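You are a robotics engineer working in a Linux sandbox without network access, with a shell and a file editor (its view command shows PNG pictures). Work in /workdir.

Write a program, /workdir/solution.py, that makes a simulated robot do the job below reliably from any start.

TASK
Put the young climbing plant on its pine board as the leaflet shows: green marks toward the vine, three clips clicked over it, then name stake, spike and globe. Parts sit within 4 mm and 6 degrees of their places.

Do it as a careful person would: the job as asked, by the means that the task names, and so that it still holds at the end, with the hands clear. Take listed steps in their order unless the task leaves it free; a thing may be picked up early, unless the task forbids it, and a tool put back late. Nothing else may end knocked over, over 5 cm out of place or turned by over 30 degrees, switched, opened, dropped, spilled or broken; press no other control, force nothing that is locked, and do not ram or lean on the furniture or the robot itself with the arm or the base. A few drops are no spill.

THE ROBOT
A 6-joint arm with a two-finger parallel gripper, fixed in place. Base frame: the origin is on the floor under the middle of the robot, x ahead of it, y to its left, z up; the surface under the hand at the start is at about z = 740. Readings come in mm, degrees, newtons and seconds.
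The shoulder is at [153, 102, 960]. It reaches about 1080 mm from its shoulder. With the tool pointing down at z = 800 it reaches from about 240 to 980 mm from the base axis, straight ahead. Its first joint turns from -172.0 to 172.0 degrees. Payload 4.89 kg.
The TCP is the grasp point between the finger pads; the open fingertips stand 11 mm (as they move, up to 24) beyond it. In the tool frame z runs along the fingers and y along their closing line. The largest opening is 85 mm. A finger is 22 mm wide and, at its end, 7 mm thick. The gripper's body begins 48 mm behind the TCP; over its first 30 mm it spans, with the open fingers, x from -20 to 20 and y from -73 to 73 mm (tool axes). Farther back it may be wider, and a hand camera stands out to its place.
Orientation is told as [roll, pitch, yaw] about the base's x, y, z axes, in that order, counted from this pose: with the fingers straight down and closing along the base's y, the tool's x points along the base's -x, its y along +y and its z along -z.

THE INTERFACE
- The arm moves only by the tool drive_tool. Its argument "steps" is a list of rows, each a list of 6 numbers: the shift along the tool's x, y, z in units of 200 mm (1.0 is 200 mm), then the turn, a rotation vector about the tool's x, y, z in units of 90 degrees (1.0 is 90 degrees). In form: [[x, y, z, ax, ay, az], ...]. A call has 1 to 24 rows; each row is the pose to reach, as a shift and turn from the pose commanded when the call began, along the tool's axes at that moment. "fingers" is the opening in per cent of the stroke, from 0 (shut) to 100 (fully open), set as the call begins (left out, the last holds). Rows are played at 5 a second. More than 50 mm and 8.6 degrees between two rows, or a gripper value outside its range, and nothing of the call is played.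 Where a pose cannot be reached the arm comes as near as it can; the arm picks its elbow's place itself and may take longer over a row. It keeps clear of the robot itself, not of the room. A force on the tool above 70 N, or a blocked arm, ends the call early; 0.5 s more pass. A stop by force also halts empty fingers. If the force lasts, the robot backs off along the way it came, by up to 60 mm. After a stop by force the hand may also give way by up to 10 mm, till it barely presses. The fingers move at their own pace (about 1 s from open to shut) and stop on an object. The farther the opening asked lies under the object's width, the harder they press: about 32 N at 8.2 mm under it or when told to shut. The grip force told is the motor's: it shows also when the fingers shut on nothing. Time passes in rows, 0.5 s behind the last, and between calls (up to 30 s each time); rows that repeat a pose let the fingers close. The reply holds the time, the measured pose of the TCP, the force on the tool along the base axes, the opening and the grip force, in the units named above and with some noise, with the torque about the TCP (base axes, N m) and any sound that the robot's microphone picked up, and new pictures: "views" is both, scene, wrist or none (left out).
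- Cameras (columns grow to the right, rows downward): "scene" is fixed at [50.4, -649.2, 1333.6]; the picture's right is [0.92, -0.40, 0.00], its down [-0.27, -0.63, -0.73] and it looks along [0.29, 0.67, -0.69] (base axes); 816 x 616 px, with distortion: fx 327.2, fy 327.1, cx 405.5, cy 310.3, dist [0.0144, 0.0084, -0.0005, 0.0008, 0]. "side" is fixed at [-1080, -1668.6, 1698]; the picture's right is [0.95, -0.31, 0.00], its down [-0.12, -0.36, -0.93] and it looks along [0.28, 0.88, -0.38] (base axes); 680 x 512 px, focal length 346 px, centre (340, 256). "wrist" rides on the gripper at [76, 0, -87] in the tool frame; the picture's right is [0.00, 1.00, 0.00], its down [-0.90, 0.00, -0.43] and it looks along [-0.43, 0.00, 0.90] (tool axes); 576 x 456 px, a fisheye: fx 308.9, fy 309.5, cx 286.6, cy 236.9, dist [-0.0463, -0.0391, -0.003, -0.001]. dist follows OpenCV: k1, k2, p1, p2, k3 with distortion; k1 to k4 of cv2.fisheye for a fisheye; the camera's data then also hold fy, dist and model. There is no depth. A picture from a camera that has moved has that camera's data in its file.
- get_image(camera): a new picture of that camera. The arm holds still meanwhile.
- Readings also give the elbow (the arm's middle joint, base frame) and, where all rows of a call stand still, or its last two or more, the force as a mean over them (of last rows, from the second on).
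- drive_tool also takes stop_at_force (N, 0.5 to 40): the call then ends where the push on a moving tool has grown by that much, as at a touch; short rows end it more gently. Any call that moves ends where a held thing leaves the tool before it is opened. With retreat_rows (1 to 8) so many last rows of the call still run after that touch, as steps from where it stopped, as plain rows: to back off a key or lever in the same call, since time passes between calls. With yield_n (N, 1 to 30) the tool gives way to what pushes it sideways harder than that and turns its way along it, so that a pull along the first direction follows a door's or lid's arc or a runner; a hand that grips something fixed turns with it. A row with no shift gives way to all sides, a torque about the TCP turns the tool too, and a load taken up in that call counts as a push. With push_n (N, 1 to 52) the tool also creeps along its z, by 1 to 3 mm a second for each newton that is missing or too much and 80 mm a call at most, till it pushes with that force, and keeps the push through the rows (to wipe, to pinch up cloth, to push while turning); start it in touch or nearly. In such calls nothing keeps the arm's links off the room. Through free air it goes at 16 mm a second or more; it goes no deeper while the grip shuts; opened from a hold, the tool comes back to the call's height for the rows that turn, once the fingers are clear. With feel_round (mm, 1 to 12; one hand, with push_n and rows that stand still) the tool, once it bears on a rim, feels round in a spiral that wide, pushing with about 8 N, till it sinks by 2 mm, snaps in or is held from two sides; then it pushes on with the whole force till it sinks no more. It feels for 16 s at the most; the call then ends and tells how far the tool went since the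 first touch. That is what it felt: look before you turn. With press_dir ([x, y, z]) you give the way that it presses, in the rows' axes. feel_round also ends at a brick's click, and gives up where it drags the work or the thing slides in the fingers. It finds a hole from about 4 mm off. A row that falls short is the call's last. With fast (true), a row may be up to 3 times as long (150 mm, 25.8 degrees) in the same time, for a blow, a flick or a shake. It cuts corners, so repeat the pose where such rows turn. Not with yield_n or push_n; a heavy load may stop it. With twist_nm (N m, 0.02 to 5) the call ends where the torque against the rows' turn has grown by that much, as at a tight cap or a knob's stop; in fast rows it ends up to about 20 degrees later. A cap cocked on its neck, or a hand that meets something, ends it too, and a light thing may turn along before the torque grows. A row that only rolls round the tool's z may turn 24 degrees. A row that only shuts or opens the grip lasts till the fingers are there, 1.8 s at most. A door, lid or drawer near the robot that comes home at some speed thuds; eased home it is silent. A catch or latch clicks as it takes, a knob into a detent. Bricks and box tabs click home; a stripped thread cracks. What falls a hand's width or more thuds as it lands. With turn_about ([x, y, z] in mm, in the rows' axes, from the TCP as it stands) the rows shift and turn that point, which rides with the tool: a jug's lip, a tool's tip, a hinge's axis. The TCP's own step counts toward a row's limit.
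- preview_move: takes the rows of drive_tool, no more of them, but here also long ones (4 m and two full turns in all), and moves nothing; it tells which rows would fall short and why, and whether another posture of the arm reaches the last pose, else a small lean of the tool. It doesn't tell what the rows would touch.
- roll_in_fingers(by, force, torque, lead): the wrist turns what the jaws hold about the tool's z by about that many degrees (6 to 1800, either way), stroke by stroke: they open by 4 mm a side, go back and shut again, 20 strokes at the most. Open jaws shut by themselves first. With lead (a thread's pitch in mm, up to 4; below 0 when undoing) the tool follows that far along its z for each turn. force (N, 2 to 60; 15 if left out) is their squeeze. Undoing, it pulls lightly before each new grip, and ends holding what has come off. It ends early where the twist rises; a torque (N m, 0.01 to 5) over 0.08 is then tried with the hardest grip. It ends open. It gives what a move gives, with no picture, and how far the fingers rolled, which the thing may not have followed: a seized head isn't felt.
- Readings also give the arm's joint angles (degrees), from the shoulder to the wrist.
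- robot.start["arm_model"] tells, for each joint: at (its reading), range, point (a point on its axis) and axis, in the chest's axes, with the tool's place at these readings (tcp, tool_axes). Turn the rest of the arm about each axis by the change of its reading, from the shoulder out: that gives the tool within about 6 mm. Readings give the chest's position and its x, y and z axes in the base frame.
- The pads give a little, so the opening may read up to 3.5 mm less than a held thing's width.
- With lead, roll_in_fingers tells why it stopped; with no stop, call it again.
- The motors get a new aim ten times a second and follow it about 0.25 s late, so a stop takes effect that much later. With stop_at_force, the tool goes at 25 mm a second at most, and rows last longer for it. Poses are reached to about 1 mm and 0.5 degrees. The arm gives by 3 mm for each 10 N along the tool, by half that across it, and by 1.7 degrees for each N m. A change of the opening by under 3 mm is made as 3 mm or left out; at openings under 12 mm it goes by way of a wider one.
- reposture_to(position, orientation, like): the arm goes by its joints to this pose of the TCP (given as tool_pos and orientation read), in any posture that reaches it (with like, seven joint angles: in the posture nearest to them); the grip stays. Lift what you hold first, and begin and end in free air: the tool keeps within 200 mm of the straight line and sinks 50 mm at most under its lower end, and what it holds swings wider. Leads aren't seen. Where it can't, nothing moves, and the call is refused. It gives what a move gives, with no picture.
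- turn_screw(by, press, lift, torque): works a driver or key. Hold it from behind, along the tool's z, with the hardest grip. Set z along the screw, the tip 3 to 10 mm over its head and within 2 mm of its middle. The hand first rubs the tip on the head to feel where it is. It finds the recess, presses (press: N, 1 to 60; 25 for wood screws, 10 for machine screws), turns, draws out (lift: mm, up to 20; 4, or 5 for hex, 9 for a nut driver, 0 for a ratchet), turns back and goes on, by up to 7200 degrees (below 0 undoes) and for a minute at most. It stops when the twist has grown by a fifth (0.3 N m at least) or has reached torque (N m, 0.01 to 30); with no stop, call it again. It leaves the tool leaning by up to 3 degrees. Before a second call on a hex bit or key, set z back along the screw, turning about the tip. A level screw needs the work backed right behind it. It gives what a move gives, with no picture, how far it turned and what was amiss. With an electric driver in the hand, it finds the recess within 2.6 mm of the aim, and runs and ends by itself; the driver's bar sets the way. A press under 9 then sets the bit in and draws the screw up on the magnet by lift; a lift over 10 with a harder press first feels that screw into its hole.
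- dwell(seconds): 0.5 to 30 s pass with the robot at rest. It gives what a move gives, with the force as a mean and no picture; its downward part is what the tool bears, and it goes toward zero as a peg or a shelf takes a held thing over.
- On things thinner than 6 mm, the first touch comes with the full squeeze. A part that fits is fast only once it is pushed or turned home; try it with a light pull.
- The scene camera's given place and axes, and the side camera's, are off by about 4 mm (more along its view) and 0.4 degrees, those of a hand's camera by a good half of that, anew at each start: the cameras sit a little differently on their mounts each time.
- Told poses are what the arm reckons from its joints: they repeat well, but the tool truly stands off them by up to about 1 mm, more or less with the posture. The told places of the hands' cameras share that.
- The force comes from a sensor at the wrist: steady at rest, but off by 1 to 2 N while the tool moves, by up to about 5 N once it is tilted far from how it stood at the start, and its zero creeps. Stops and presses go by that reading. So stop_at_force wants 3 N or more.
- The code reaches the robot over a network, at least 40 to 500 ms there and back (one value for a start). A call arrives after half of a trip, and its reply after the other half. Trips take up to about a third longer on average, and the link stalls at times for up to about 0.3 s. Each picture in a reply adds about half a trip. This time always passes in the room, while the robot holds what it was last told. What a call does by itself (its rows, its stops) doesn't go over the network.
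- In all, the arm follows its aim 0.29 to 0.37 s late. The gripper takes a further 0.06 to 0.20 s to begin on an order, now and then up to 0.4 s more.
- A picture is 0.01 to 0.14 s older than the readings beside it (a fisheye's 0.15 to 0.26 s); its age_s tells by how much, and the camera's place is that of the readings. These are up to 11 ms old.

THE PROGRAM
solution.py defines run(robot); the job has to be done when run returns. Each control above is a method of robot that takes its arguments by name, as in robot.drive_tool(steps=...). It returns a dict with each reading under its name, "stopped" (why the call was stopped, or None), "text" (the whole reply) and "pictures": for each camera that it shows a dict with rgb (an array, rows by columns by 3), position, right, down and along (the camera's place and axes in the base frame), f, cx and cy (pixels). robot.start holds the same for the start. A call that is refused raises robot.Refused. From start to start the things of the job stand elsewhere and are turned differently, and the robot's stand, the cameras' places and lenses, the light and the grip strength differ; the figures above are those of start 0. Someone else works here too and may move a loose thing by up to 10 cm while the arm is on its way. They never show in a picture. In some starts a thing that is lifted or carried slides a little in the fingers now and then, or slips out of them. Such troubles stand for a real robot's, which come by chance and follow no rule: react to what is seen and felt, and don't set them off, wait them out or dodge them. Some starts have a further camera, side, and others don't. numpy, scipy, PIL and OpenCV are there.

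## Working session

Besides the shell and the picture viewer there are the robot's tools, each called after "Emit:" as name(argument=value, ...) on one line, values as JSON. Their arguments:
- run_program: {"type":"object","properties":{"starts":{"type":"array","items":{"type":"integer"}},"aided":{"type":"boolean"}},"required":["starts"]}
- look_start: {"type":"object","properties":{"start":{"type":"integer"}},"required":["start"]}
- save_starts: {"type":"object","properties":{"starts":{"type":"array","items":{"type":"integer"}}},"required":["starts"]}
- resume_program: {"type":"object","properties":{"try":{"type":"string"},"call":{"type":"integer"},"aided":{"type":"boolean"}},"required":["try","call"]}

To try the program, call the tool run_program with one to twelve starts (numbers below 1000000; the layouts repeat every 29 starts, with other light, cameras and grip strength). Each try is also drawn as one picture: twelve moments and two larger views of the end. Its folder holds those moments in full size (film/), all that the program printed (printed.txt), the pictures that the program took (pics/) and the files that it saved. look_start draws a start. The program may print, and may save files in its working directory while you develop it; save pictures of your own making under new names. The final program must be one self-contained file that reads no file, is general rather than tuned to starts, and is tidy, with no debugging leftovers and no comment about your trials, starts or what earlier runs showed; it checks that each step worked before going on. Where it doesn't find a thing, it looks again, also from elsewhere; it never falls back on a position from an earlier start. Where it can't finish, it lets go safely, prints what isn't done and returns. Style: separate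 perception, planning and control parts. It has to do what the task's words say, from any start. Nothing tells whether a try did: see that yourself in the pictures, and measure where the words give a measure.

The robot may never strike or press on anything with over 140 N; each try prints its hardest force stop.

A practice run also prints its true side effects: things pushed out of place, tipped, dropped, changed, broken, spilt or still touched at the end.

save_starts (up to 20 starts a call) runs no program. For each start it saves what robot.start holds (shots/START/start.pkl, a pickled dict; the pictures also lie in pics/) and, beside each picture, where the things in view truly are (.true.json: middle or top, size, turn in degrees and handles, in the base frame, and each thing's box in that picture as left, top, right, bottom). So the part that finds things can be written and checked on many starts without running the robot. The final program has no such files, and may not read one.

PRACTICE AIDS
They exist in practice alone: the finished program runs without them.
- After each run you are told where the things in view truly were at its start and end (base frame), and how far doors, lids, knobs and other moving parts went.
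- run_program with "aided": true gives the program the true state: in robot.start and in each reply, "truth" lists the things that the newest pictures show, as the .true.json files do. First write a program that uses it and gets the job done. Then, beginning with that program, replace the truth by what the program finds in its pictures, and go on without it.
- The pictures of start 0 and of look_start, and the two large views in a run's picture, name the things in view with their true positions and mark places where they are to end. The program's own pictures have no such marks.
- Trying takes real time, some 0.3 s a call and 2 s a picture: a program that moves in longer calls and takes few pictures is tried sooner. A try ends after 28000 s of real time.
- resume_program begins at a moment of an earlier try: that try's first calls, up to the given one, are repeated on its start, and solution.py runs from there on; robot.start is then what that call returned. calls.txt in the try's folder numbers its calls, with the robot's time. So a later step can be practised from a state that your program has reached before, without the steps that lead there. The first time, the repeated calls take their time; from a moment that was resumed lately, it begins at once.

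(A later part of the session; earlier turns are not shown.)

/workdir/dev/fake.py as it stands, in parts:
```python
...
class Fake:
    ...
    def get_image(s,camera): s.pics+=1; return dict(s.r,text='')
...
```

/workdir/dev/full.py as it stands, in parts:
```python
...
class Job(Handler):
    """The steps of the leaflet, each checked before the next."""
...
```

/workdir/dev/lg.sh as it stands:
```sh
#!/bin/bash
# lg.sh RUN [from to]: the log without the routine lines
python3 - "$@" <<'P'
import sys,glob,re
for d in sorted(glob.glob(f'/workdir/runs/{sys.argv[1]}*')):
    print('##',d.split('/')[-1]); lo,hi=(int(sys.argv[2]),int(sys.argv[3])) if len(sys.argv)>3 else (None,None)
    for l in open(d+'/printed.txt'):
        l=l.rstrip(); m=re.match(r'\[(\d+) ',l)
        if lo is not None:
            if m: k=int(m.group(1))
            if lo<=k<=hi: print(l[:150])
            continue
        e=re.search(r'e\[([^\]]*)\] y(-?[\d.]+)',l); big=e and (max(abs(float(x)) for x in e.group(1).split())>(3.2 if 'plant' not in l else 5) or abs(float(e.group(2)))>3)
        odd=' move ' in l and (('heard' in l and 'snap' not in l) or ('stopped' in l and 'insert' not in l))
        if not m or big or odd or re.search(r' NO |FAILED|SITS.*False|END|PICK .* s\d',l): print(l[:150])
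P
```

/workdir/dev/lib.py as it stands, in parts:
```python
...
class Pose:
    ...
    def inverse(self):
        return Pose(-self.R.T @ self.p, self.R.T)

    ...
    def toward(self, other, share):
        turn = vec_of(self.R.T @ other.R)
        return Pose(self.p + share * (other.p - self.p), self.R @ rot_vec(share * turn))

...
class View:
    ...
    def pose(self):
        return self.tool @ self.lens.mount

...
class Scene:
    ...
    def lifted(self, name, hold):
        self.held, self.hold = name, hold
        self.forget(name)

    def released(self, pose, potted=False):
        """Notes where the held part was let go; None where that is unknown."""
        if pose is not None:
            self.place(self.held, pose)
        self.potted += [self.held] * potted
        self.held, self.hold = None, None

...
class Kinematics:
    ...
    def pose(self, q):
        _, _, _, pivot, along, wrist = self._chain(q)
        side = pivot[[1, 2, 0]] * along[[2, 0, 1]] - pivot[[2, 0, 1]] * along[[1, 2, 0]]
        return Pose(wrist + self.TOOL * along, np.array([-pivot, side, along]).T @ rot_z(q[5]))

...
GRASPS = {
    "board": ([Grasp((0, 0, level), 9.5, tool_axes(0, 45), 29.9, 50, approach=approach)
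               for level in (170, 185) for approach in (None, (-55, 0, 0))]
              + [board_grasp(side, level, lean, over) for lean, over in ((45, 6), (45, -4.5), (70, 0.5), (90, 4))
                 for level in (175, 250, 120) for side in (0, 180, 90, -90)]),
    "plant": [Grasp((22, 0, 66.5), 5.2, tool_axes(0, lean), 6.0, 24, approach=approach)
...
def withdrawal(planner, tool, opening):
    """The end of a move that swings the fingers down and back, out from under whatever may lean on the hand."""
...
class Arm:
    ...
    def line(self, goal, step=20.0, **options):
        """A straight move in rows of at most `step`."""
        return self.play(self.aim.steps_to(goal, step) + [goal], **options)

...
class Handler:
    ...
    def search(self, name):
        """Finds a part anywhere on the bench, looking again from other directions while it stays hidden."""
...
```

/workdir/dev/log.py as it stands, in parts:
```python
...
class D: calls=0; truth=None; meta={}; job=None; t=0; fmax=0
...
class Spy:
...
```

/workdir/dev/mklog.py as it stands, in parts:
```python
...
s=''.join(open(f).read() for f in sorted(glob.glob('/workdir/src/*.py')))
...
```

View /workdir/v/a.png

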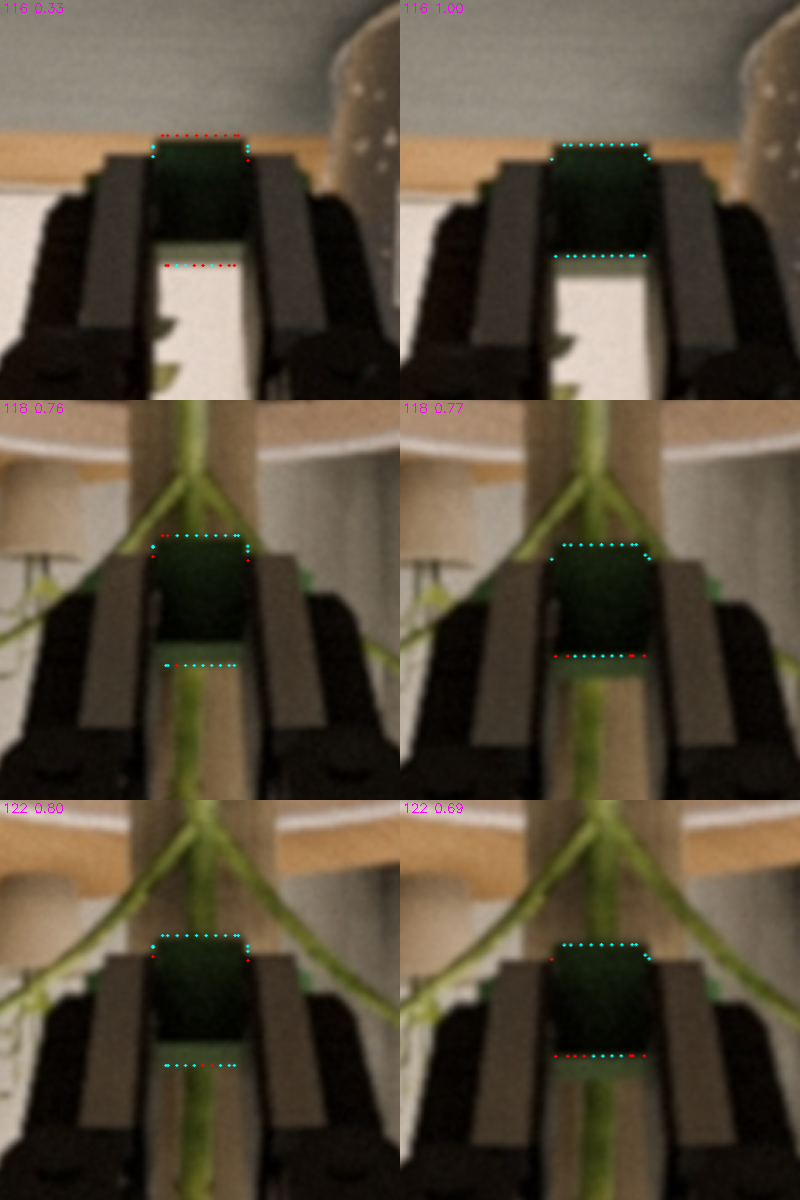

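```bash
cd /workdir; cat dev/log.py; python3 - <<'E'
import glob,re,numpy as np
for d in sorted(glob.glob('runs/03[4-9]*')+glob.glob('runs/04*')):
    last=None
    for l in open(d+'/printed.txt'):
        m=re.search(r'weigh (\w+).*e\[([^\]]*)\].* d \[([^\]]*)\]',l)
        if m:
            e=np.array(m.group(2).split(),float); dd=np.array(m.group(3).split(),float)
            if np.abs(dd[:3]).max()>2.5 or np.abs(dd[3:]).max()>3.5 or np.abs(e).max()>3.5 or ' NO ' in l: print(d[5:],l.rstrip()[:135])
E
```

```text
# ---------------------------------------------------------------- development logging
import pickle, sys, time, base64, traceback
np.set_printoptions(precision=1, suppress=True, linewidth=200)
class D: calls=0; truth=None; meta={}; job=None; t=0; fmax=0
KEY={'pot':('nursery',(0,0,62.5)),'board':('pine',(0,0,200)),'plant':('climbing',(8,0,169)),'stake':('name',(0,0,44)),'spike':('spike',(0,0,39)),'globe':('globe',(0,0,48)),'clip':('clip',(0,0,0))}
def err(name,pose):
    k,c=KEY[kind_of(name)]; c=pose(c); T=[t for t in D.truth or [] if k in t['name']]
    if not T: return f'at{c.round(0)}'
    t=min(T,key=lambda t:np.linalg.norm(c-t['centre'])); e=c-t['centre']; kind=kind_of(name)
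    yaw=wrap(pose.yaw-90-t['yaw']); tl=pose.tilt
    if kind=='board' and pose.tilt>45: yaw=wrap(bearing(pose.R[:,2])-90-t['yaw'])
    if kind in('board','clip'): tl=90-tl
    return f'e{e} y{(yaw+90)%180-90 if kind not in ROUND else 0:.1f} t{tl:.0f}/{t["tilt"]}'
def where(n=4,skip=2):
    f=sys._getframe(skip); out=[]
    while f:
        if f.f_code.co_name not in('w','<genexpr>','attempt','work','run','_run','play','picture','look','<module>') and 'solution' in f.f_code.co_filename: out.append(f.f_code.co_name)
        f=f.f_back
    return '<'.join(out[:n])
def L(*a): print(f'[{D.calls} {D.t:.0f}s]',*a,flush=True)
class Spy:
    def __init__(s,r): s.r=r; s.start=r.start; s.Refused=r.Refused
    def __getattr__(s,name):
        def w(**k):
            r=getattr(s.r,name)(**k); D.calls+=1; D.t=r.get('time_s',D.t)
            if name=='get_image':
                D.truth=r.get('truth'); j=D.job; rep={**j.arm.reply,**r}
                D.meta[D.calls]=dict(tool_pos=rep['tool_pos'],orientation=rep['orientation'],grip=rep['grip_width'],truth=D.truth,where=where(),state=state(j))
                pickle.dump(D.meta,open('meta.pkl','wb'))
            else:
                heard=[l for l in r['text'].splitlines() if l.startswith('heard')]; F=np.array(r['force'])
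                if r['stopped'] or heard or 'stop_at_force' in k or ('fingers' in k and len(k.get('steps',()))==4) or np.linalg.norm(F-D.f0)>3.5:
                    L(' move',where(3),'F',F,'w',r['grip_width'],'g',r['grasp_force'],'p',r['tool_pos'],(r['stopped'] or '')[:70 if 'as much as' in (r['stopped'] or '') else 400],*heard)
                D.f0=F
            return r
        return w
D.f0=np.zeros(3)
def pk(P): return None if P is None else (P.p,P.R)
def up(x): return None if x is None else Pose(*x)
def state(j):
    s=j.scene; return dict(mat=pk(s.mat),poses={k:pk(v) for k,v in s.poses.items()},potted=list(s.potted),held=s.held,hold=pk(s.hold),mount=pk(j.lens.mount),cast=j.lens.cast,done=list(j.done),hub=j.planner.kin.hub,aim=pk(j.arm.aim),hw=j.arm.empty_under,calls=D.calls)
def spy(cls,name,report):
    old=getattr(cls,name)
    def w(s,*a,**k):
        r=old(s,*a,**k); report(s,r,*a,**k); return r
    setattr(cls,name,w)
_fit=fit_shape
def fit_shape(*a,**k):
    r=_fit(*a,**k); D.best=max(getattr(D,'best',(0,0)),(round(r.shares[-1],2),int(r.counts[-1]))); return r
def last():
    b=getattr(D,'best',0); D.best=(0,0); return f'{b[0]}/{b[1]}' if b else ''
spy(Scene,'track',lambda s,r,name,*a,**k:L('track',name,'ok' if r else 'NO',last(),err(name,s.poses[name]),where(2,3)))
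spy(Scene,'find',lambda s,r,name,*a,**k:L('find',name,'ok' if r else 'NO',last(),err(name,s.poses[name]) if r else '',where(2,3)))
spy(Scene,'find_fallen',lambda s,r,name,*a,**k:L('FALLEN',name,'ok' if r else 'NO',last(),f'{s.shares[name]:.2f} '+err(name,s.poses[name])+f' up{s.poses[name].R[2].round(2).tolist()}' if r else '',where(2,3)))
def _weighed(s,r,v):
    d=D.hold.inverse()@s.hold; L('weigh',s.held,'ok' if r else 'NO',last(),err(s.held,v.tool@s.hold),'d',np.r_[d.p,vec_of(d.R)],where(2,3))
spy(Scene,'weigh',_weighed)
spy(Scene,'lifted',lambda s,r,n,h:setattr(D,'hold',h))
spy(Job,'sits',lambda s,r,name,*a:L('SITS',name,r,np.array(misfit(name,s.scene.poses)) if name in s.scene.poses else ''))
spy(Job,'find_bench',lambda s,r:L('mount',s.lens.mount.p,vec_of(s.lens.mount.R).round(2).tolist(),'mat',s.scene.mat.p,round(s.scene.mat.yaw,1)))
_pick=Handler.pick
def pick(s,name,views,options):
    st,g,r=options[0]; G=GRASPS[kind_of(name)]; L('PICK',name,G.index(g) if g in G else f's{SHIFTING_GRASPS[kind_of(name)].index(g)}',f'tilt {st.tilt:.0f} room {r:.0f}'); r=_pick(s,name,views,options); r or L('PICK FAILED'); return r
Handler.pick=pick
_attempt=Job.attempt
def attempt(s,label,*a):
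    if label in s.done or ORDER and label not in ['look','pot']+ORDER: return
    D.meta['step '+label]=state(s); L('=====',label,f'cpu {time.process_time():.0f}')
    try: _attempt(s,label,*a)
    except Trouble:
        if not GOON or label in ('look','pot','board'): raise
        L('STEP FAILED',label); s.stand_clear()
Job.attempt=attempt
_init=Job.__init__
def init(s,robot):
    st=STATE and pickle.loads(base64.b64decode(STATE))
    if st: robot.start={**robot.start,'chest position':st['hub'],'arm_model':{'point':[np.zeros(3)]},'pictures':{'wrist':dict(position=Z,right=X,down=Y,along=Z)}}
    _init(s,robot); D.job=s
    if st:
        c=s.scene; c.mat=up(st['mat']); c.poses={k:up(v) for k,v in st['poses'].items()}; c.potted=st['potted']; c.shares={k:1.0 for k in PARTS}; c.held=st['held']; c.hold=D.hold=up(st['hold'])
        s.lens.mount=up(st['mount']); s.lens.cast=st['cast']; s.done=st['done']; s.arm.aim=up(st['aim']); s.arm.empty_under=st['hw']; D.calls=st['calls']
Job.__init__=init
_run=run
def run(robot):
    try: _run(Spy(robot))
    except Exception: traceback.print_exc(file=sys.stdout)
    pickle.dump(D.meta,open('meta.pkl','wb')); L('END',f'cpu {time.process_time():.0f}'); print(' '*1900)
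STATE=None; GOON=False; ORDER=None; DROPS={}
_play=Arm.play
def play(s,poses,**k):
    j=D.job; name=j.scene.held; caller=sys._getframe(1).f_code.co_name; above=sys._getframe(2).f_code.co_name
    spec=DROPS.get(name) and DROPS[name][0]
    if spec is not None and spec!=[] and s.empty_under is not None and (spec==0 and (caller,above)==('line','pick') or spec>0 and (caller,above)==('travel','seat')):
        DROPS[name].pop(0); n=len(poses) if spec==0 else max(1,round(spec*len(poses))); _play(s,poses[:n],**k); L('FORCED DROP',name,s.aim.p)
        e,s.empty_under=s.empty_under,None; _play(s,[s.aim]*3,fingers=min(100,(s.opening+16)/.85)); s.empty_under=None; raise Dropped('forced')
    return _play(s,poses,**k)
Arm.play=play

034_start2 [299 697s] weigh stake ok 0.96/216 e[ 1.3  2.2 -1.5] y-0.3 t7/7 d [ 3.1 -0.7 -0.8 -0.3 -0.8  0.1] pick<pick
034_start2 [301 701s] weigh stake ok 0.93/216 e[-0.2  2.7 -1.7] y-0.3 t0/1 d [ 3.1 -0.7 -0.8 -0.3 -0.8  0.1] insert<seat
034_start2 [308 711s] weigh stake ok 0.96/216 e[ 0.5  2.7 -1.8] y0.2 t0/0 d [ 3.1 -0.7 -0.8 -0.3 -0.8  0.1] insert<seat
034_start2 [415 900s] weigh globe ok 0.69/250 e[-0.4 -0.3 -0.6] y0.0 t60/59 d [ 3.1  0.4 -0.2  0.3 -1.8 -0.3] look_at<survey
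034_start2 [417 904s] weigh globe ok 0.79/250 e[-1.2 -0.2 -1. ] y0.0 t60/59 d [ 3.1  0.4 -0.2  0.3 -1.8 -0.3] look_at<survey
034_start2 [419 906s] weigh globe ok 0.78/250 e[-0.5  0.3 -0.5] y0.0 t60/59 d [ 3.1  0.4 -0.2  0.3 -1.8 -0.3] look_at<survey
034_start2 [421 914s] weigh globe ok 0.81/250 e[-0.6  0.7 -0.2] y0.0 t61/59 d [ 3.1  0.4 -0.2  0.3 -1.8 -0.3] look_at<survey
034_start2 [423 916s] weigh globe ok 0.8/249 e[-1.1  0.7 -0.2] y0.0 t61/59 d [ 3.1  0.4 -0.2  0.3 -1.8 -0.3] look_at<survey
034_start2 [425 919s] weigh globe ok 0.71/251 e[-0.3  0.9 -1. ] y0.0 t61/59 d [ 3.1  0.4 -0.2  0.3 -1.8 -0.3] look_at<survey
034_start2 [427 924s] weigh globe ok 0.74/250 e[-0.7  0.6 -1. ] y0.0 t61/59 d [ 3.1  0.4 -0.2  0.3 -1.8 -0.3] look_at<survey
034_start2 [429 930s] weigh globe ok 0.89/250 e[-0.7 -0.2 -1.4] y0.0 t49/47 d [ 3.3  0.1 -0.3  0.1 -1.6 -0.3] look_at<survey
034_start2 [431 933s] weigh globe ok 0.73/250 e[-0.5 -0.1 -0. ] y0.0 t60/59 d [ 3.2  0.5 -0.3  0.4 -2.2 -0.1] look_at<survey
034_start2 [433 937s] weigh globe ok 0.82/250 e[-0.1 -1.1 -0.6] y0.0 t60/59 d [ 3.1  0.3 -0.1  0.2 -2.   0. ] look_at<survey
034_start2 [435 940s] weigh globe ok 0.84/250 e[ 0.1 -0.4 -1. ] y0.0 t60/59 d [ 3.1  0.3 -0.1  0.2 -2.   0. ] look_at<survey
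034_start3 [86 200s] weigh board ok 0.9/120 e[ 0.4  0.6 -1. ] y0.5 t88/88 d [-4.4  0.2 -0.3  0.   1.6 -1.1] insert<seat
034_start3 [90 204s] weigh board ok 0.91/120 e[ 0.3  0.7 -0.9] y0.1 t90/90 d [-4.4  0.2 -0.3  0.   1.6 -1.1] insert<seat
034_start5 [70 181s] weigh plant ok 0.75/92 e[-0.  -2.1 -0.4] y-1.1 t1/2 d [-4.2 -0.4  0.3 -0.5  0.3 -1. ] insert<seat
034_start5 [74 186s] weigh plant ok 0.7/86 e[-0.8 -2.  -0.3] y-1.0 t0/1 d [-4.2 -0.4  0.3 -0.5  0.3 -1. ] insert<seat
038_start3 [226 481s] weigh clip 2 ok 0.95/53 e[-0.5 -0.6 -0.9] y0.8 t80/79 d [-0.5  0.3 -5.8 -0.7  9.3  0.9] insert<seat
038_start3 [230 485s] weigh clip 2 ok 0.98/53 e[-0.1 -1.  -1.1] y0.6 t90/89 d [-0.5  0.3 -5.8 -0.7  9.3  0.9] insert<seat
038_start3 [242 500s] weigh clip 2 ok 0.95/52 e[-0.1  0.8 -0.5] y-0.2 t89/89 d [ 0.7 -0.1 -6.1 -0.   9.4  0.1] is_home<insert
040_start4 [91 221s] weigh plant ok 0.64/90 e[ 3.  -4.3  1.1] y0.8 t3/5 d [-3.4 -0.5 -2.1 -0.6  1.7 -1. ] insert<seat
040_start4 [95 226s] weigh plant ok 0.61/91 e[ 2.9 -3.9  0.7] y0.9 t0/2 d [-3.4 -0.5 -2.1 -0.6  1.7 -1. ] insert<seat
040_start4 [116 272s] weigh clip 1 ok 1.0/23 e[10.4 12.9 -6.9] y0.0 t83/90 d [16.7 -0.  -6.5 -0.2  7.  -0. ] pick<pick
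040_start4 [118 276s] weigh clip 1 ok 0.82/22 e[-5.3 16.4 -5.2] y1.0 t90/97 d [16.8  0.3 -6.7 -0.   7.   0.2] insert<seat
040_start4 [122 281s] weigh clip 1 ok 0.83/19 e[-5.5 16.3 -5. ] y0.0 t88/95 d [16.8  0.3 -6.7 -0.   7.   0.2] insert<seat
040_start4 [134 299s] weigh clip 1 NO 0.52/22 e[-5.2 16.1 -5.1] y0.9 t89/96 d [16.8  0.3 -6.7 -0.   7.   0.2] is_home<insert
040_start5 [144 304s] weigh clip 2 ok 0.97/30 e[ 0.2 -0.1 -1.8] y-0.0 t86/86 d [ 0.3 -0.  -3.5 -0.2  4.1  0.1] insert<seat
040_start5 [148 309s] weigh clip 2 ok 0.86/30 e[-0.2 -0.1 -1.3] y-0.0 t89/91 d [ 0.3 -0.  -3.5 -0.2  4.1  0.1] insert<seat
040_start5 [160 326s] weigh clip 2 ok 0.8/30 e[-0.2 -0.3 -1.1] y-0.2 t90/91 d [ 0.3 -0.  -3.5 -0.2  4.1  0.1] is_home<insert
040_start6 [68 167s] weigh clip 3 ok 0.96/201 e[ 0.1  0.  -1.5] y0.3 t85/97 d [ 0.1  0.1 -3.1  0.2 -4.5 -0.1] put_down<set_aside
040_start6 [90 213s] weigh board ok 0.94/125 e[ 0.1  0.6 -1.4] y-0.7 t87/87 d [-8.2 -0.1 -0.6 -0.1  3.2 -1.3] insert<seat
040_start6 [94 217s] weigh board ok 0.93/126 e[-0.3  0.1 -1.7] y-0.1 t90/90 d [-8.2 -0.1 -0.6 -0.1  3.2 -1.3] insert<seat
040_start6 [149 321s] weigh clip 1 ok 0.93/29 e[-0.2  0.6 -1.2] y-0.4 t87/86 d [-0.3 -0.  -3.8 -0.   3.5 -0.1] insert<seat
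040_start6 [161 336s] weigh clip 1 ok 0.88/29 e[ 0.1  0.7 -1.6] y-0.4 t90/89 d [-0.3 -0.  -3.8 -0.   3.5 -0.1] is_home<insert
040_start7 [92 200s] weigh board ok 0.95/126 e[-0.5 -1.1 -1. ] y-0.2 t-4/6 d [-10.7   0.3  -0.3   0.    3.7  -0.4] pick<pick
040_start7 [95 208s] weigh board ok 0.87/127 e[-0.2 -0.1 -1.4] y1.0 t90/90 d [-10.7   0.3  -0.3   0.    3.7  -0.4] insert<seat
040_start7 [99 213s] weigh board ok 0.84/126 e[-0.3  0.1 -2. ] y0.4 t90/90 d [-10.7   0.3  -0.3   0.    3.7  -0.4] insert<seat
040_start8 [64 155s] weigh board ok 0.95/123 e[ 0.6 -1.7 -0.1] y-0.2 t-0/5 d [-2.8 -0.9 -1.8 -0.4  1.  -0.9] pick<pick
040_start8 [66 164s] weigh board ok 0.9/125 e[-1.   0.9 -0.8] y0.2 t89/90 d [-3.5 -0.4 -3.4 -0.2  1.4 -1. ] insert<seat
040_start8 [70 168s] weigh board ok 0.91/125 e[-0.2  0.5 -1.1] y-0.3 t90/90 d [-3.5 -0.4 -3.4 -0.2  1.4 -1. ] insert<seat
040_start8 [166 362s] weigh clip 2 ok 0.96/164 e[ 0.9  0.3 -0.2] y-0.1 t87/96 d [ 0.1  0.  -3.3  0.6 -4.4 -0.2] put_down<set_aside
040_start8 [203 424s] weigh clip 2 ok 0.68/27 e[-0.7  1.7 -2.7] y-0.1 t85/89 d [ 2.2  0.1 -3.9  0.6  7.2 -0.1] is_home<insert
040_start8 [298 624s] weigh stake ok 0.88/212 e[ 1.1  1.2 -1. ] y-0.2 t7/6 d [ 2.8 -0.7 -0.3 -0.6 -0.7 -0. ] pick<pick
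040_start8 [300 628s] weigh stake ok 0.94/211 e[ 0.   0.9 -0.4] y-0.3 t0/1 d [ 2.8 -0.7 -0.3 -0.6 -0.7 -0. ] insert<seat
040_start8 [307 636s] weigh stake ok 0.88/212 e[-0.1  0.9 -0.7] y0.3 t0/1 d [ 2.8 -0.7 -0.3 -0.6 -0.7 -0. ] insert<seat
```

```bash
cd /workdir; dev/lg.sh 040_start7 100 136; grep -h "click<fit_clip" runs/040_start[2568]/printed.txt | grep "track clip" | cut -c1-100; cat src/36_volume.py
```

```text
## 040_start7
[103 218s]  move line<insert<seat F [ 1.3  0.7 -1.4] w 29.9 g 29.4 p [743.3, -144.5, 1028.8]
[104 223s]  move line<insert<seat F [0.5 0.8 0. ] w 29.9 g 30.1 p [742.9, -143.7, 957.2] stopped in row 20: the force on the tool changed by as much a
[105 225s]  move grip<release<insert F [ 0.8  0.5 -0.7] w 50.0 g 0.1 p [742.9, -143.6, 957.3]
[107 227s] track pot ok 0.92/258 e[-0.9 -0.1 -0.3] y0.1 t0/0 sits<seat
[107 227s] track board ok 0.9/124 e[ 0.1 -0.6 -1.7] y0.0 t90/90 sits<seat
[107 227s] SITS board True [1.1 0.1]
[107 227s] ===== plant cpu 52
[109 233s] track plant ok 0.8/125 e[-1.7 -1.9 -0.3] y-0.1 t0/0 look_closely<locate
[109 233s] PICK plant 0 tilt 0 room 34
[110 236s]  move grip<travel<pick F [ 1.1  0.1 -0.5] w 23.8 g 0.1 p [659.3, 78.4, 930.9]
[112 239s] track plant ok 0.82/103 e[-1.2 -1.5 -0.9] y-0.6 t0/0 pick<pick
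[116 245s]  move line<pick<pick F [ 1.8  0.7 -0.8] w 23.8 g 0.2 p [726.0, 129.3, 828.1]
[117 247s]  move grip<pick<pick F [ 1.6  0.9 -0.6] w 6.1 g 28.5 p [726.0, 129.3, 828.1]
[118 249s]  move line<pick<pick F [ 1.8  0.  -1.6] w 0.0 g 24.4 p [725.9, 129.1, 893.8] stopped in row 8: the held thing left the tool; the commanded 
plant: it slipped out of the fingers
[119 255s]  move line<withdraw<get_clear_of_dropped F [10.6  9.8 50.2] w 0.0 g 24.4 p [412.6, 130.4, 849.1]
[120 258s]  move rise<travel<look_at F [-0.4  0.5 -0.8] w 0.0 g 23.9 p [499.2, 76.3, 1246.2]
[129 272s] find plant NO 0.28/85  search<locate
[129 272s] FALLEN plant NO 0.87/97  search<locate
[135 297s] find plant NO 0.22/109  refind<search
[135 297s] FALLEN plant NO 0.79/166  refind<search
[140 314s] track clip 1 ok 0.83/93 e[ 0.3  0.2 -1.3] y1.5 t88/89 click<fit_clip
[206 449s] track clip 2 ok 0.95/136 e[ 1.7 -1.1 -0.2] y0.7 t88/89 click<fit_clip
[273 587s] track clip 3 ok 0.88/92 e[ 1.8 -1.2 -1.3] y0.5 t90/90 click<fit_clip
[122 263s] track clip 1 ok 0.86/97 e[ 1.1 -1.8 -1. ] y0.2 t89/89 click<fit_clip
[166 343s] track clip 2 ok 0.82/146 e[ 2.1 -2.4 -0.3] y0.0 t89/90 click<fit_clip
[238 478s] track clip 3 ok 0.9/119 e[ 2.7 -2.1 -1.1] y-0.7 t88/90 click<fit_clip
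[167 349s] track clip 1 ok 0.8/97 e[-0.8 -0.3 -1.1] y0.7 t88/89 click<fit_clip
[212 439s] track clip 2 ok 0.91/137 e[ 1.1 -0.6 -0.9] y-1.1 t90/90 click<fit_clip
[257 514s] track clip 3 ok 0.95/119 e[ 1.8 -2.6 -1.4] y0.1 t88/90 click<fit_clip
[141 300s] track clip 1 ok 0.7/92 e[ 1.  -0.1 -1.2] y0.8 t88/89 click<fit_clip
[210 443s] track clip 2 ok 0.91/134 e[ 2.9 -2.2  0.1] y0.6 t89/89 click<fit_clip
[275 572s] track clip 3 ok 0.89/91 e[ 1.9 -1.8 -1.3] y0.3 t89/90 click<fit_clip


# What a part looks like in any pose: a material, and points well inside the stretches that show it.
CORES = {
    "board": [("pale", mirrored([(0, 9, level) for level in range(12, 400, 20) if np.abs(np.subtract(NOTCHES, level)).min() > 10])),
              ("plastic", [(-6, side, notch) for notch in NOTCHES for side in (-6, 0, 6)])],
    "plant": [("dark", turned([(14, 12), (17, 30), (17, 45)], 4)),
              ("green", np.vstack([spaced(VINE[1:], 25.0)] + [line[[3, 5, 8]] * 0.7 + 0.3 * leaf_lines(leaf)[0][[3, 5, 8]]
                                                              for leaf in LEAVES for line in leaf_lines(leaf)[1:]]))],
    "clip": [("plastic", extruded(mirrored([(-19, 4, 0), (-11, 4, 0), (-5, 9, 0), (2, 14.5, 0), (11, 15, 0), (19, 15, 0)])[:, :2], -5, 5))],
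    "stake": [("pale", mirrored([(0, 20, 85), (0, 20, 63), (0, 7, 85), (0, 7, 63)] + [(0, 3, z) for z in (50, 35, 20, 6)]))],
    "spike": [("clay", turned([(1, 4), (4, 20), (7, 40), (12, 60), (12, 75)], 4))],
    "globe": [("blue", turned([(3, 4), (3, 20), (3, 38), (12, 57), (19, 72), (12, 87)], 4))],
}
# The materials of known things that may be mistaken for a material.
LOOKALIKES = {"pale": ("pale",), "dark": ("soil", "hole"), "clay": ("wall", "soil", "wood"), "blue": (),
              "green": ("green",), "plastic": ("green", "leaf")}
# Turns that leave a part's outline almost as it was.
FLIPS = {"board": [Pose((0, 0, 200), turn) @ Pose((0, 0, -200)) for turn in (rot_x(180), rot_y(180), rot_z(180))]}


class Volume:
    """A box of space, carved from several views into the spots that may hold a material."""

    def __init__(self, views, frame, low, high, things):
        self.views, self.frame, self.low, self.things = views, frame, np.array(low, float), things
        self.step = max(2.5, (np.prod(high - self.low) / 1.5e6) ** (1 / 3))
        axes = [np.arange(a, b + self.step, self.step, dtype=np.float32) for a, b in zip(low, high)]
        self.size = np.array([len(axis) for axis in axes])
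        self.spots = np.stack(np.meshgrid(*axes, indexing="ij"), axis=-1).reshape(self.size[0], -1, 3)

    def carve(self, material):
        """The spots that at least two views show in a material and no view, or one of many, shows otherwise."""
        seen, shown = np.zeros((2,) + self.spots.shape[:2], np.uint8)
        for view in self.views:
            eye = self.frame.inverse() @ view.pose
            local = (self.spots - eye.p.astype(np.float32)) @ eye.R.astype(np.float32)
            pixels = view.pixels(local)
            blur = 2 * round(0.5 * self.step * view.focal[0] / np.median(local[::8, ::8, 2])) + 1
            likeness = cv2.dilate(MATERIALS[material](*view.shade(view.rgb)).astype(np.float32), np.ones((blur, blur)))
            visible = np.linalg.norm(local, axis=-1) < view.read(view.free_depth(self.things, LOOKALIKES[material]), pixels)
            seen += visible
            shown += visible & (view.read(likeness, pixels) > 0.45)
        return ((shown >= 2) & (shown >= seen - (seen > 3)) & (self.spots[..., 2] > ground(self.spots) - self.step)).reshape(self.size)

    def guesses(self, kind, count):
        """Poses of a part that fit into the carved spots, with their scores, best first."""
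        random = np.random.default_rng(0)
        solids = [self.carve(material) for material, _ in CORES[kind]]
        if not any(solid.any() for solid in solids):
            return []
        fields = [ndimage.distance_transform_edt(~solid, self.step).astype(np.float32) if solid.any() else None for solid in solids]
        centre, reach = np.mean(CORES[kind][0][1], axis=0), SHAPES[kind].reach

        def costs(places, turns, cap):
            total = 0.0
            for field, (_, points) in zip(fields, CORES[kind]):
                if field is not None:
                    spots = places[:, None] + np.einsum("nij,kj->nki", turns, np.subtract(points, centre))
                    gaps = ndimage.map_coordinates(field, np.moveaxis(spots - self.low, -1, 0) / self.step, order=1, cval=cap)
                    total = total + np.minimum(gaps, cap).mean(axis=1) / cap / len(fields)
            return total

        seeds = [(random.choice(self.spots.reshape(-1, 3)[solid.ravel()], 25000), random.choice(np.subtract(points, centre), 25000))
                 for solid, (_, points) in zip(solids, CORES[kind]) if solid.any()]
        spots, anchors = map(np.vstack, zip(*seeds))
        turns = Rotation.random(len(spots), random).as_matrix()
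        places = spots - np.einsum("nij,nj->ni", turns, anchors)
        for swing, keep in ((15, 1500), (12, 700), (9, 400), (7, 300), (5, 200), (4, 150), (3, 100), (2, 100)):
            cap = max(2.5 * self.step, reach * swing / 40)
            kept = np.argsort(costs(places, turns, cap))[:keep]
            places, turns = places[kept], turns[kept]
            least = costs(places, turns, cap)
            for _ in range(10):
                other_places = places + random.normal(size=places.shape) * max(reach * swing / 250, 0.7)
                other_turns = Rotation.from_rotvec(random.normal(size=places.shape) * swing * 0.6, degrees=True).as_matrix() @ turns
                other = costs(other_places, other_turns, cap)
                better = other < least
                places[better], turns[better], least[better] = other_places[better], other_turns[better], other[better]
        options = []
        for k in np.argsort(least):
            pose = self.frame @ Pose(places[k], turns[k]) @ Pose(-centre)
            if len(options) < count and all(np.any(np.greater(pose.gap_to(other), (8, 12))) for _, other in options):
                options.append((1 - least[k], pose))
        return options + [(score, pose @ flip) for score, pose in options[:2] for flip in FLIPS.get(kind, [])]
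```

View /workdir/runs/040_start7/film.png

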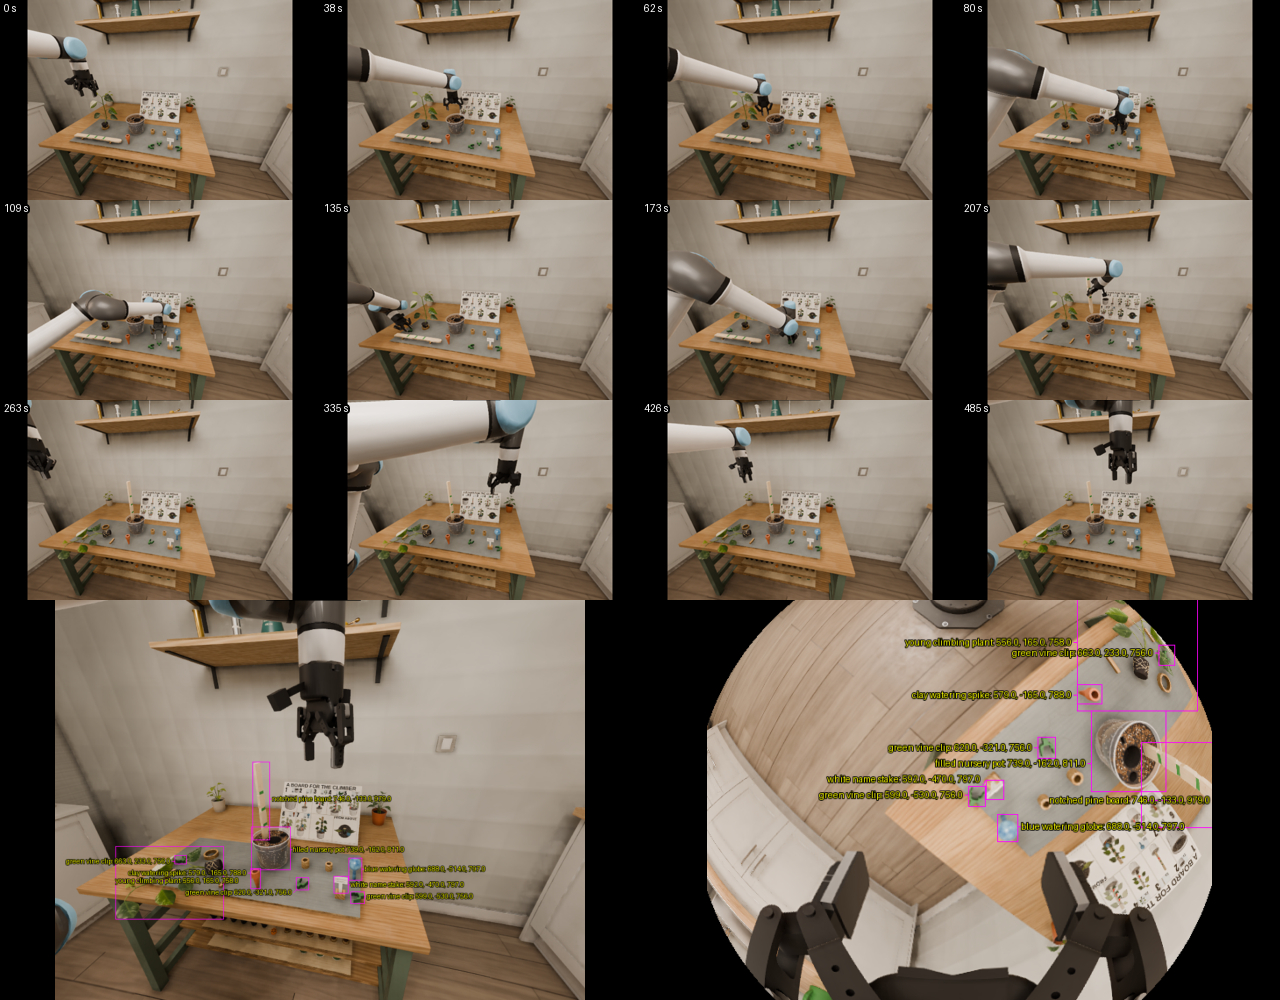

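```bash
cd /workdir; cat dev/mklog.py; cat src/45_world.py; sed -n 1,60p src/35_search.py
```

```text
# mklog.py [run folder, step] [-x experiment]: solution.py with logging, optionally set to resume at a step
import sys,pickle,base64,glob
A=sys.argv[1:]; extra=''
if '-x' in A: i=A.index('-x'); extra=open(f'/workdir/dev/{A[i+1]}.py').read()+'\n'+'\n'.join(A[i+2:])+'\n'; A=A[:i]
s=''.join(open(f).read() for f in sorted(glob.glob('/workdir/src/*.py')))
open('/workdir/dev/full.py','w').write(s)
s+=open('/workdir/dev/log.py').read()
if A:
    m=pickle.load(open(f'/workdir/runs/{A[0]}/meta.pkl','rb')); k=A[1]
    st=m[int(k)]['state'] if k.isdigit() else m['step '+k]; print('resume at call',st['calls'])
    s+=f'STATE={base64.b64encode(pickle.dumps(st))!r}\n'
open('/workdir/solution.py','w').write(s+extra)


# ======================================================================================
# Planning: obstacles and paths
# ======================================================================================

STAND = (Blob(box_points((-95, -215, 780), (135, 120, 780), 25.0), 22.0)
         .joined(Blob(spaced([(-88, -177, 800), (-88, -177, 1540)], 25.0), 32.0))
         .joined(Blob(box_points((-60, -230, 1530), (20, -150, 1530), 40.0), 70.0)))
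BLIND_FLOOR = 1110.0
UNSEEN_FLOORS = {"plant": BLIND_FLOOR, "board": BLIND_FLOOR, "pot": 890.0, "globe": 855.0, "spike": 840.0}


class Planner:
    """Knows the obstacles, measures the room round the arm and finds paths."""

    FAR = 60.0

    def __init__(self, kinematics):
        self.kin = kinematics
        self.things = {"stand": STAND}
        self.floor = BLIND_FLOOR
        self.mat = None
        self.load = None
        self.random = np.random.default_rng(0)

    def learn(self, scene):
        """Takes its obstacles and its load from the scene; keeps high while a tall part is unaccounted for."""
        self.mat = scene.mat
        self.things = {name: BLOBS[kind_of(name)].placed(pose) for name, pose in scene.poses.items()}
        self.things["stand"] = STAND
        if scene.mat is not None:
            self.things.update({f"holder {k}": blob.placed(scene.mat) for k, blob in enumerate(HOLDER_BLOBS)})
        self.load = scene.held and BLOBS[kind_of(scene.held)].placed(scene.hold)
        known = set(scene.poses) | {scene.held}
        self.floor = max([MAT_TOP] + [floor for name, floor in UNSEEN_FLOORS.items() if name not in known])

    def supposing(self, load=None, **things):
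        """A planner with another load, and with things added or, where given as None, taken away."""
        other = copy.copy(self)
        other.load = load
        other.things = {name: blob for name, blob in {**self.things, **things}.items() if blob is not None}
        return other

    def room(self, pose, opening, ignore=(), q=None, plenty=FAR):
        """The least gap, up to `plenty`, between arm, hand or load and the rest; hand and load may touch what is ignored."""
        q = self.kin.joints(pose) if q is None else q
        if q is None:
            return -math.inf
        hand, links = Hand.at(opening), self.kin.links(q)
        corners = pose(hand.corners)
        load = self.load and self.load.placed(pose)
        least = min(self._room_from_self(links, corners, load, plenty),
                    (links.ends[2:, :, 2].min(axis=1) - links.radii[2:]).min() - self.floor,
                    self._room_from_back(links.ends[2:].reshape(-1, 3)) - 50,
                    self._room_from_back(np.vstack([corners, load.points]) if load else corners))
        if "floor" not in ignore:
            lowest = np.vstack([pose(hand.tips), load.points]) if load else pose(hand.tips)
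            least = min(least, corners[len(hand.pad_corners):, 2].min() - self.floor, self._height(lowest))
            if "pot" in self.things and "pot" not in ignore:
                x, y, z = self.things["pot"].frame.local(lowest).T
                least = min(least, z[np.hypot(x, y) < POT_RADIUS - 12].min(initial=math.inf) - SOIL)
        middle = pose((15, 0, -70))
        centres = np.array([thing.centre for thing in self.things.values()])
        reaches = np.array([thing.reach for thing in self.things.values()])
        from_arm = links.gaps(centres)[:, 1:].min(axis=1) - reaches
        from_hand = np.linalg.norm(centres - middle, axis=1) - reaches - 115
        from_load = np.linalg.norm(centres - load.centre, axis=1) - reaches - load.reach if load else reaches + self.FAR
        for (name, thing), *bounds in zip(self.things.items(), from_arm, from_hand, from_load):
            if bounds[0] < least:
                least = thing.least(lambda points: links.gaps(points)[:, 1:].min(axis=1), least)
            if bounds[1] < least and name not in ignore:
                least = thing.least(lambda points: hand.distance(pose.local(points)), least)
            if bounds[2] < least and name not in ignore:
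                least = load.least(thing.distance, least)
        return least

    def _height(self, points):
        """How far the lowest of some points is above the mat, or above the bench beside it."""
        if self.floor > MAT_TOP or points[:, 2].min() > MAT_TOP + self.FAR:
            return points[:, 2].min() - self.floor
        local = self.mat.local(points)
        return (local[:, 2] + np.clip((np.abs(local[:, :2]) - MAT_HALF).max(axis=1) - 2, 0, MAT_THICK)).min()

    def _room_from_back(self, points):
        """The gap to the strip behind the mat, where the leaflet stands, and to the wall and its shelf."""
        if self.mat is None:
            return math.inf
        depth, _, height = self.mat.local(points).T
        leaflet = np.maximum(0.81 * (200 - depth) + 0.58 * height, height - 280)
        shelf = np.maximum(250 - depth, 700 - height)
        return min(leaflet.min(), shelf.min(), 440 - depth.max())

    @staticmethod
    def _room_from_self(links, corners, load, plenty):
        """The gap from hand, wrist and load to the base and the long links."""
        gaps = [links.gaps(corners)[:, :3].min(), links.gaps(links.ends[4:].reshape(-1, 3))[:, :2].min() - 46]
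        if load:
            gaps.append(load.least(lambda points: links.gaps(points)[:, :5].min(axis=1), plenty))
        return min(min(gaps) + 10, plenty)

    def room_along(self, poses, opening, ignore=(), enough=-math.inf):
        """The least room on straight lines through the poses; gives up once it is under `enough`."""
        least = self.FAR
        for a, b in zip(poses, poses[1:]):
            for pose in [a] + a.steps_to(b, 6):
                least = self.room(pose, opening, ignore, plenty=least)
                if least < enough:
                    return least
        return least

    def path(self, start, goal, opening, margin=22.0):
        """Poses from start to goal that keep clear of everything, each with its room, or None."""
        qa, qb = self.kin.joints(start, give=20), self.kin.joints(goal)
        if qa is None or qb is None:
            return None
        ends = [(start, self.room(start, opening, q=qa)), (goal, self.room(goal, opening))]

        def clear(q):
            pose = self.kin.pose(q)
            wanted = min([margin] + [0.8 * room - 1 + 0.1 * np.linalg.norm(pose.p - end.p) for end, room in ends])
            return pose.R[2, 2] < 0.3 and self.room(pose, opening, q=q, plenty=wanted) >= wanted

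        def free(a, b):
            count = self._steps(a, b, 14.0)
            order = sorted(range(1, count + 1), key=lambda k: -(k & -k))
            return all(clear(a + (b - a) * k / count) for k in order)

        corners = [qa, qb] if free(qa, qb) else self._detour(qa, qb, clear, free)
        if corners is None:
            return None
        dense = []
        for a, b in zip(corners, corners[1:]):
            count = self._steps(a, b, 5.0)
            dense += [a + (b - a) * k / count for k in range(1, count + 1)]
        return self._paced(start, dense, opening)

    def _steps(self, a, b, length):
        sweep = np.abs(b - a) @ (13.0, 12.0, 9.0, 5.0, 4.5, 2.0)
        shift, turn = self.kin.pose(a).gap_to(self.kin.pose(b))
        return max(1, math.ceil(max(0.35 * sweep, shift + 2.5 * turn) / length))

    def _detour(self, qa, qb, clear, free):
        """Grows a tree from each end till they meet, then cuts corners."""
        trees = [[(qa, None)], [(qb, None)]]
        weights = np.array([3.0, 3.0, 2.0, 1.0, 1.0, 0.5])

        def trace(tree, index):
            return [] if index is None else trace(tree, tree[index][1]) + [tree[index][0]]

        for attempt in range(1500):
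            spread = np.array([12.0, 14.0, 16.0, 20.0, 20.0, 20.0]) * (0.4 + attempt / 250)
            side = attempt % 2
            share = self.random.random() ** 2
            q = qa + (qb - qa) * (1 - share if side else share) + spread * self.random.normal(size=6)
            if np.any(q < self.kin.LOW) or np.any(q > self.kin.HIGH) or not clear(q):
                continue
            links = []
            for tree in trees:
                nearest = sorted(range(len(tree)), key=lambda k: np.linalg.norm((tree[k][0] - q) * weights))
                links.append(next((k for k in nearest[:2] if free(tree[k][0], q)), None))
            if None not in links:
                corners = trace(trees[0], links[0]) + [q] + trace(trees[1], links[1])[::-1]
                return self._shortened(corners, free)
            for tree, link in zip(trees, links):
                if link is not None:
                    tree.append((q, link))
        return None

    @staticmethod
    def _shortened(corners, free):
        for _ in range(3):
            k = 1
            while k < len(corners) - 1:
                before, after = corners[k - 1], corners[k + 1]
                pulled = 0.6 * corners[k] + 0.2 * (before + after)
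                if free(before, after):
                    del corners[k]
                    continue
                if free(before, pulled) and free(pulled, after):
                    corners[k] = pulled
                k += 1
        return corners

    def _paced(self, start, dense, opening):
        """Thins a dense path out to rows: long ones in the open, short ones near things."""
        rows, last, previous, pace = [], start, None, 1.0
        for k, q in enumerate(dense):
            pose = self.kin.pose(q)
            if k % 3 == 0:
                pace = max(self.room(pose, opening, q=q, plenty=45) / 45, 0.3)
            shift, turn = last.gap_to(pose)
            if previous is not None and (shift > 45 * pace or turn > 8 * pace):
                rows.append(previous)
                last = previous
            previous = pose
        return rows + [previous]


# ======================================================================================
# Perception: searching the bench
# ======================================================================================

def mirrored(points):
    return np.vstack([points, np.multiply(points, (1, -1, 1))])


def along_board(levels, side):
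    return mirrored([(-6, side, level) for level in levels])


# Clues to a part: a material, points of the part that should show it, and points that should not.
PLAIN_STRETCHES = (10, 25, 70, 115, 180, 250, 320, 370, 393)
SPIKE_CORE = [(0, 0, z) for z in (12, 26, 40, 58, 66, 74)]
CLUES = {
    "pot": [("soil", ring_points(62, SOIL, 12), ring_points(92, SOIL, 12)),
            ("hole", np.vstack([ring_points(17, SOIL, 6, (-16, 0)), mirrored([(30, 10, SOIL), (30, 3, SOIL)]),
                                ring_points(6, SOIL, 3, (-28.6, -47.2)), [(-30, 47.2, SOIL)]]),
             mirrored([(-54, 12, SOIL), (50, 12, SOIL), (30, 36, SOIL), (0, 45, SOIL)]))],
    "board": [("plastic", along_board(NOTCHES, 6), along_board(np.add.outer(NOTCHES, (-15, 15)).ravel(), 6)),
              ("pale", along_board(PLAIN_STRETCHES, 5), along_board(PLAIN_STRETCHES, 24)),
              ("pale", along_board((8, 392), 3), along_board((-12, 412), 3))],
    "plant": [("dark", ring_points(16, 50, 6, (-4, 0)), ring_points(38, 50, 8)),
              ("green", [(36, 0, z) for z in (110, 150, 190)] + [leaf_lines(leaf)[0][4] for leaf in LEAVES],
               mirrored([(36, 18, 130), (36, 20, 200), (-10, 0, 50)]))],
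    "clip": [("plastic", mirrored([(-18, 3, 7), (-12, 3, 7), (-6, 3, 7), (-3, 11, 7), (3, 13, 7), (11, 15, 7), (18, 15, 7)]),
              mirrored([(8, 3, 7), (17, 6, 7), (-16, 14, 7), (-28, 2, 7), (28, 14, 7), (8, 24, 7)]))],
    "stake": [("pale", mirrored([(0, 19, 84), (0, 19, 64), (0, 8, 84), (0, 2, 50), (0, 2, 30), (0, 2, 10)]),
               mirrored([(0, 30, 74), (0, 12, 95), (0, 16, 52), (0, 13, 30), (0, 12, 8), (0, 2, -7)]))],
    "spike": [("clay", np.vstack([ring_points(12, 78, 8), SPIKE_CORE[:3]]), ring_points(24, 70, 8)),
              ("hole", ring_points(3, 78, 3), ring_points(12.5, 78, 8))],
    "lying spike": [(material, SPIKE_CORE + [(0, 9, 66), (0, -9, 66)],
                     mirrored([(0, 14, 12), (0, 19, 40), (0, 23, 66), (0, 5, 87)])) for material in ("clay", "red")],
    "globe": [("blue", np.vstack([ring_points(17, 72, 8), [(0, 0, 72), (0, 0, 15), (0, 0, 35)]]), ring_points(33, 72, 8))],
}
# The ways a part can rest on the bench: its pose, the steps of heading worth trying, and its clues.
RESTS = {
    "pot": [(Pose(), 7.5, CLUES["pot"])],
    "board": [(Pose((-200, 0, 18), rot_y(90)), 2.0, CLUES["board"])],
    "plant": [(Pose(), 6.0, CLUES["plant"])],
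    "clip": [(Pose((0, 0, 7)), 7.5, CLUES["clip"])],
    "stake": [(Pose((-44, 0, 1), rot_y(90)), 6.0, CLUES["stake"])],
    "spike": [(Pose(), 360, CLUES["spike"]), (Pose((-39, 0, 4), rot_y(79)), 7.5, CLUES["lying spike"])],
    "globe": [(Pose(), 360, CLUES["globe"]), (Pose((-48, 0, 5), rot_y(75)), 7.5, CLUES["globe"])],
}


def ground(spots):
    """The bench's height under points given in the mat's frame, eased over the mat's edge."""
    return -MAT_THICK * ramp((np.abs(spots[..., :2]) - MAT_HALF).max(axis=-1), -6, 14)


class Chart:
    """A patch of the bench seen from above, pieced together from several views."""

    def __init__(self, views, frame, middle, half, step, stepped=True):
        self.views, self.frame, self.step = views, frame, step
```

```bash
cd /workdir; cat > dev/e40.py <<'E'
def run(robot):
    robot=Spy(robot); j=Job(robot); s=j.scene; s.lifted('plant',GRASPS['plant'][0].pose.inverse()); j.arm.aim=j.arm.pose; D.calls=118
    def shot(k):
        r=robot.r.get_image(camera='scene'); cv2.imwrite(f'w{k}.png',r['pictures']['scene']['rgb'][:,:,::-1]); print(k,j.arm.pose.p,j.arm.reply['force'],[(t['centre'],t['tilt'],t['yaw']) for t in r['truth'] if 'climb' in t['name']])
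    s.released(None); a=j.arm.aim; goal=withdrawal(j.known_world,a,j.arm.opening); shot(0)
    for k in range(1,9):
        j.arm.line(a.toward(goal,k/8),12,stop_at_force=6); shot(k)
    print(' '*1900)
E
python3 dev/mklog.py 040_start7 112 -x e40
```

```text
resume at call 112
```

Emit:
resume_program(try="040_start7", call=118, aided=true)

```text
start 7: the program ran to its end; ended at 269 s after 17 calls; force stops 0; side effects: cl plant is still touched; picture: runs/041_start7/film.png
truly, at the start (base frame, mm): filled nursery pot middle [740.0, -162.0, 811.0], turned -19.0 degrees; notched pine board middle [578.0, 91.0, 767.0], turned 0.0 degrees; young climbing plant middle [727.0, 130.0, 918.0], turned -90.0 degrees; white name stake middle [593.0, -470.0, 797.0], turned -90.0 degrees; clay watering spike middle [579.0, -165.0, 788.0], turned 159.0 degrees; blue watering globe middle [688.0, -514.0, 797.0], turned 46.0 degrees; green vine clip middle [599.0, -530.0, 756.0], turned 22.0 degrees; green vine clip middle [621.0, -386.0, 756.0], turned -77.0 degrees; green vine clip middle [579.0, -336.0, 756.0], turned -170.0 degrees; staking kit board middle [687.0, -120.0, 761.0], turned -90.0 degrees
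truly, at the end (base frame, mm): filled nursery pot middle [739.0, -162.0, 811.0], turned -14.0 degrees; notched pine board middle [746.0, -133.0, 979.0], turned -14.0 degrees; young climbing plant middle [582.0, 89.0, 875.0], turned -160.0 degrees; white name stake middle [592.0, -470.0, 797.0], turned -90.0 degrees; clay watering spike middle [579.0, -165.0, 788.0], turned 159.0 degrees; blue watering globe middle [688.0, -514.0, 797.0], turned 46.0 degrees; green vine clip middle [599.0, -530.0, 756.0], turned 22.0 degrees; green vine clip middle [656.0, 234.0, 756.0], turned -10.0 degrees; green vine clip middle [620.0, -321.0, 756.0], turned -117.0 degrees; staking kit board middle [687.0, -120.0, 761.0], turned -90.0 degrees
truly, parts that move: mailer right front ear turns from 90 (shut) to 0 (open) degrees: -0 at the start, -0 to -0 on the way, -0 at the end; mailer right inner wall turns from 90 (shut) to 0 (open) degrees: 0 at the start, 0 to 0 on the way, 0 at the end; mailer right outer wall turns from 90 (shut) to 0 (open) degrees: -0 at the start, -0 to -0 on the way, -0 at the end; mailer left front ear turns from 90 (shut) to 0 (open) degrees: -0 at the start, -0 to -0 on the way, -0 at the end; mailer left inner wall turns from 90 (shut) to 0 (open) degrees: 0 at the start, 0 to 0 on the way, 0 at the end; mailer front wall turns from 90 (shut) to 0 (open) degrees: 0 at the start, 0 to 0 on the way, 0 at the end; mailer left outer wall turns from 90 (shut) to 0 (open) degrees: -0 at the start, -0 to -0 on the way, -0 at the end
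] stopped in row 3: the force on the tool changed by as much as was aske
6 [513.9 131.1 859.4] [0.1, 1.0, 0.6] [([607.0, 95.0, 874.0], 50, -157.0)]
[125 267s]  move line F [ 0.2  0.3 -0.2] w 0.0 g 24.0 p [503.6, 132.1, 859.0] stopped in row 3: the force on the tool changed by as much as was aske
7 [503.6 132.1 859. ] [0.2, 0.3, -0.2] [([597.0, 93.0, 874.0], 50, -158.0)]
[126 269s]  move line F [-0.2  0.2 -0.5] w 0.0 g 24.6 p [489.8, 132.4, 858.8] stopped in row 3: the force on the tool changed by as much as was aske
8 [489.8 132.4 858.8] [-0.2, 0.2, -0.5] [([582.0, 89.0, 875.0], 50, -160.0)]
```

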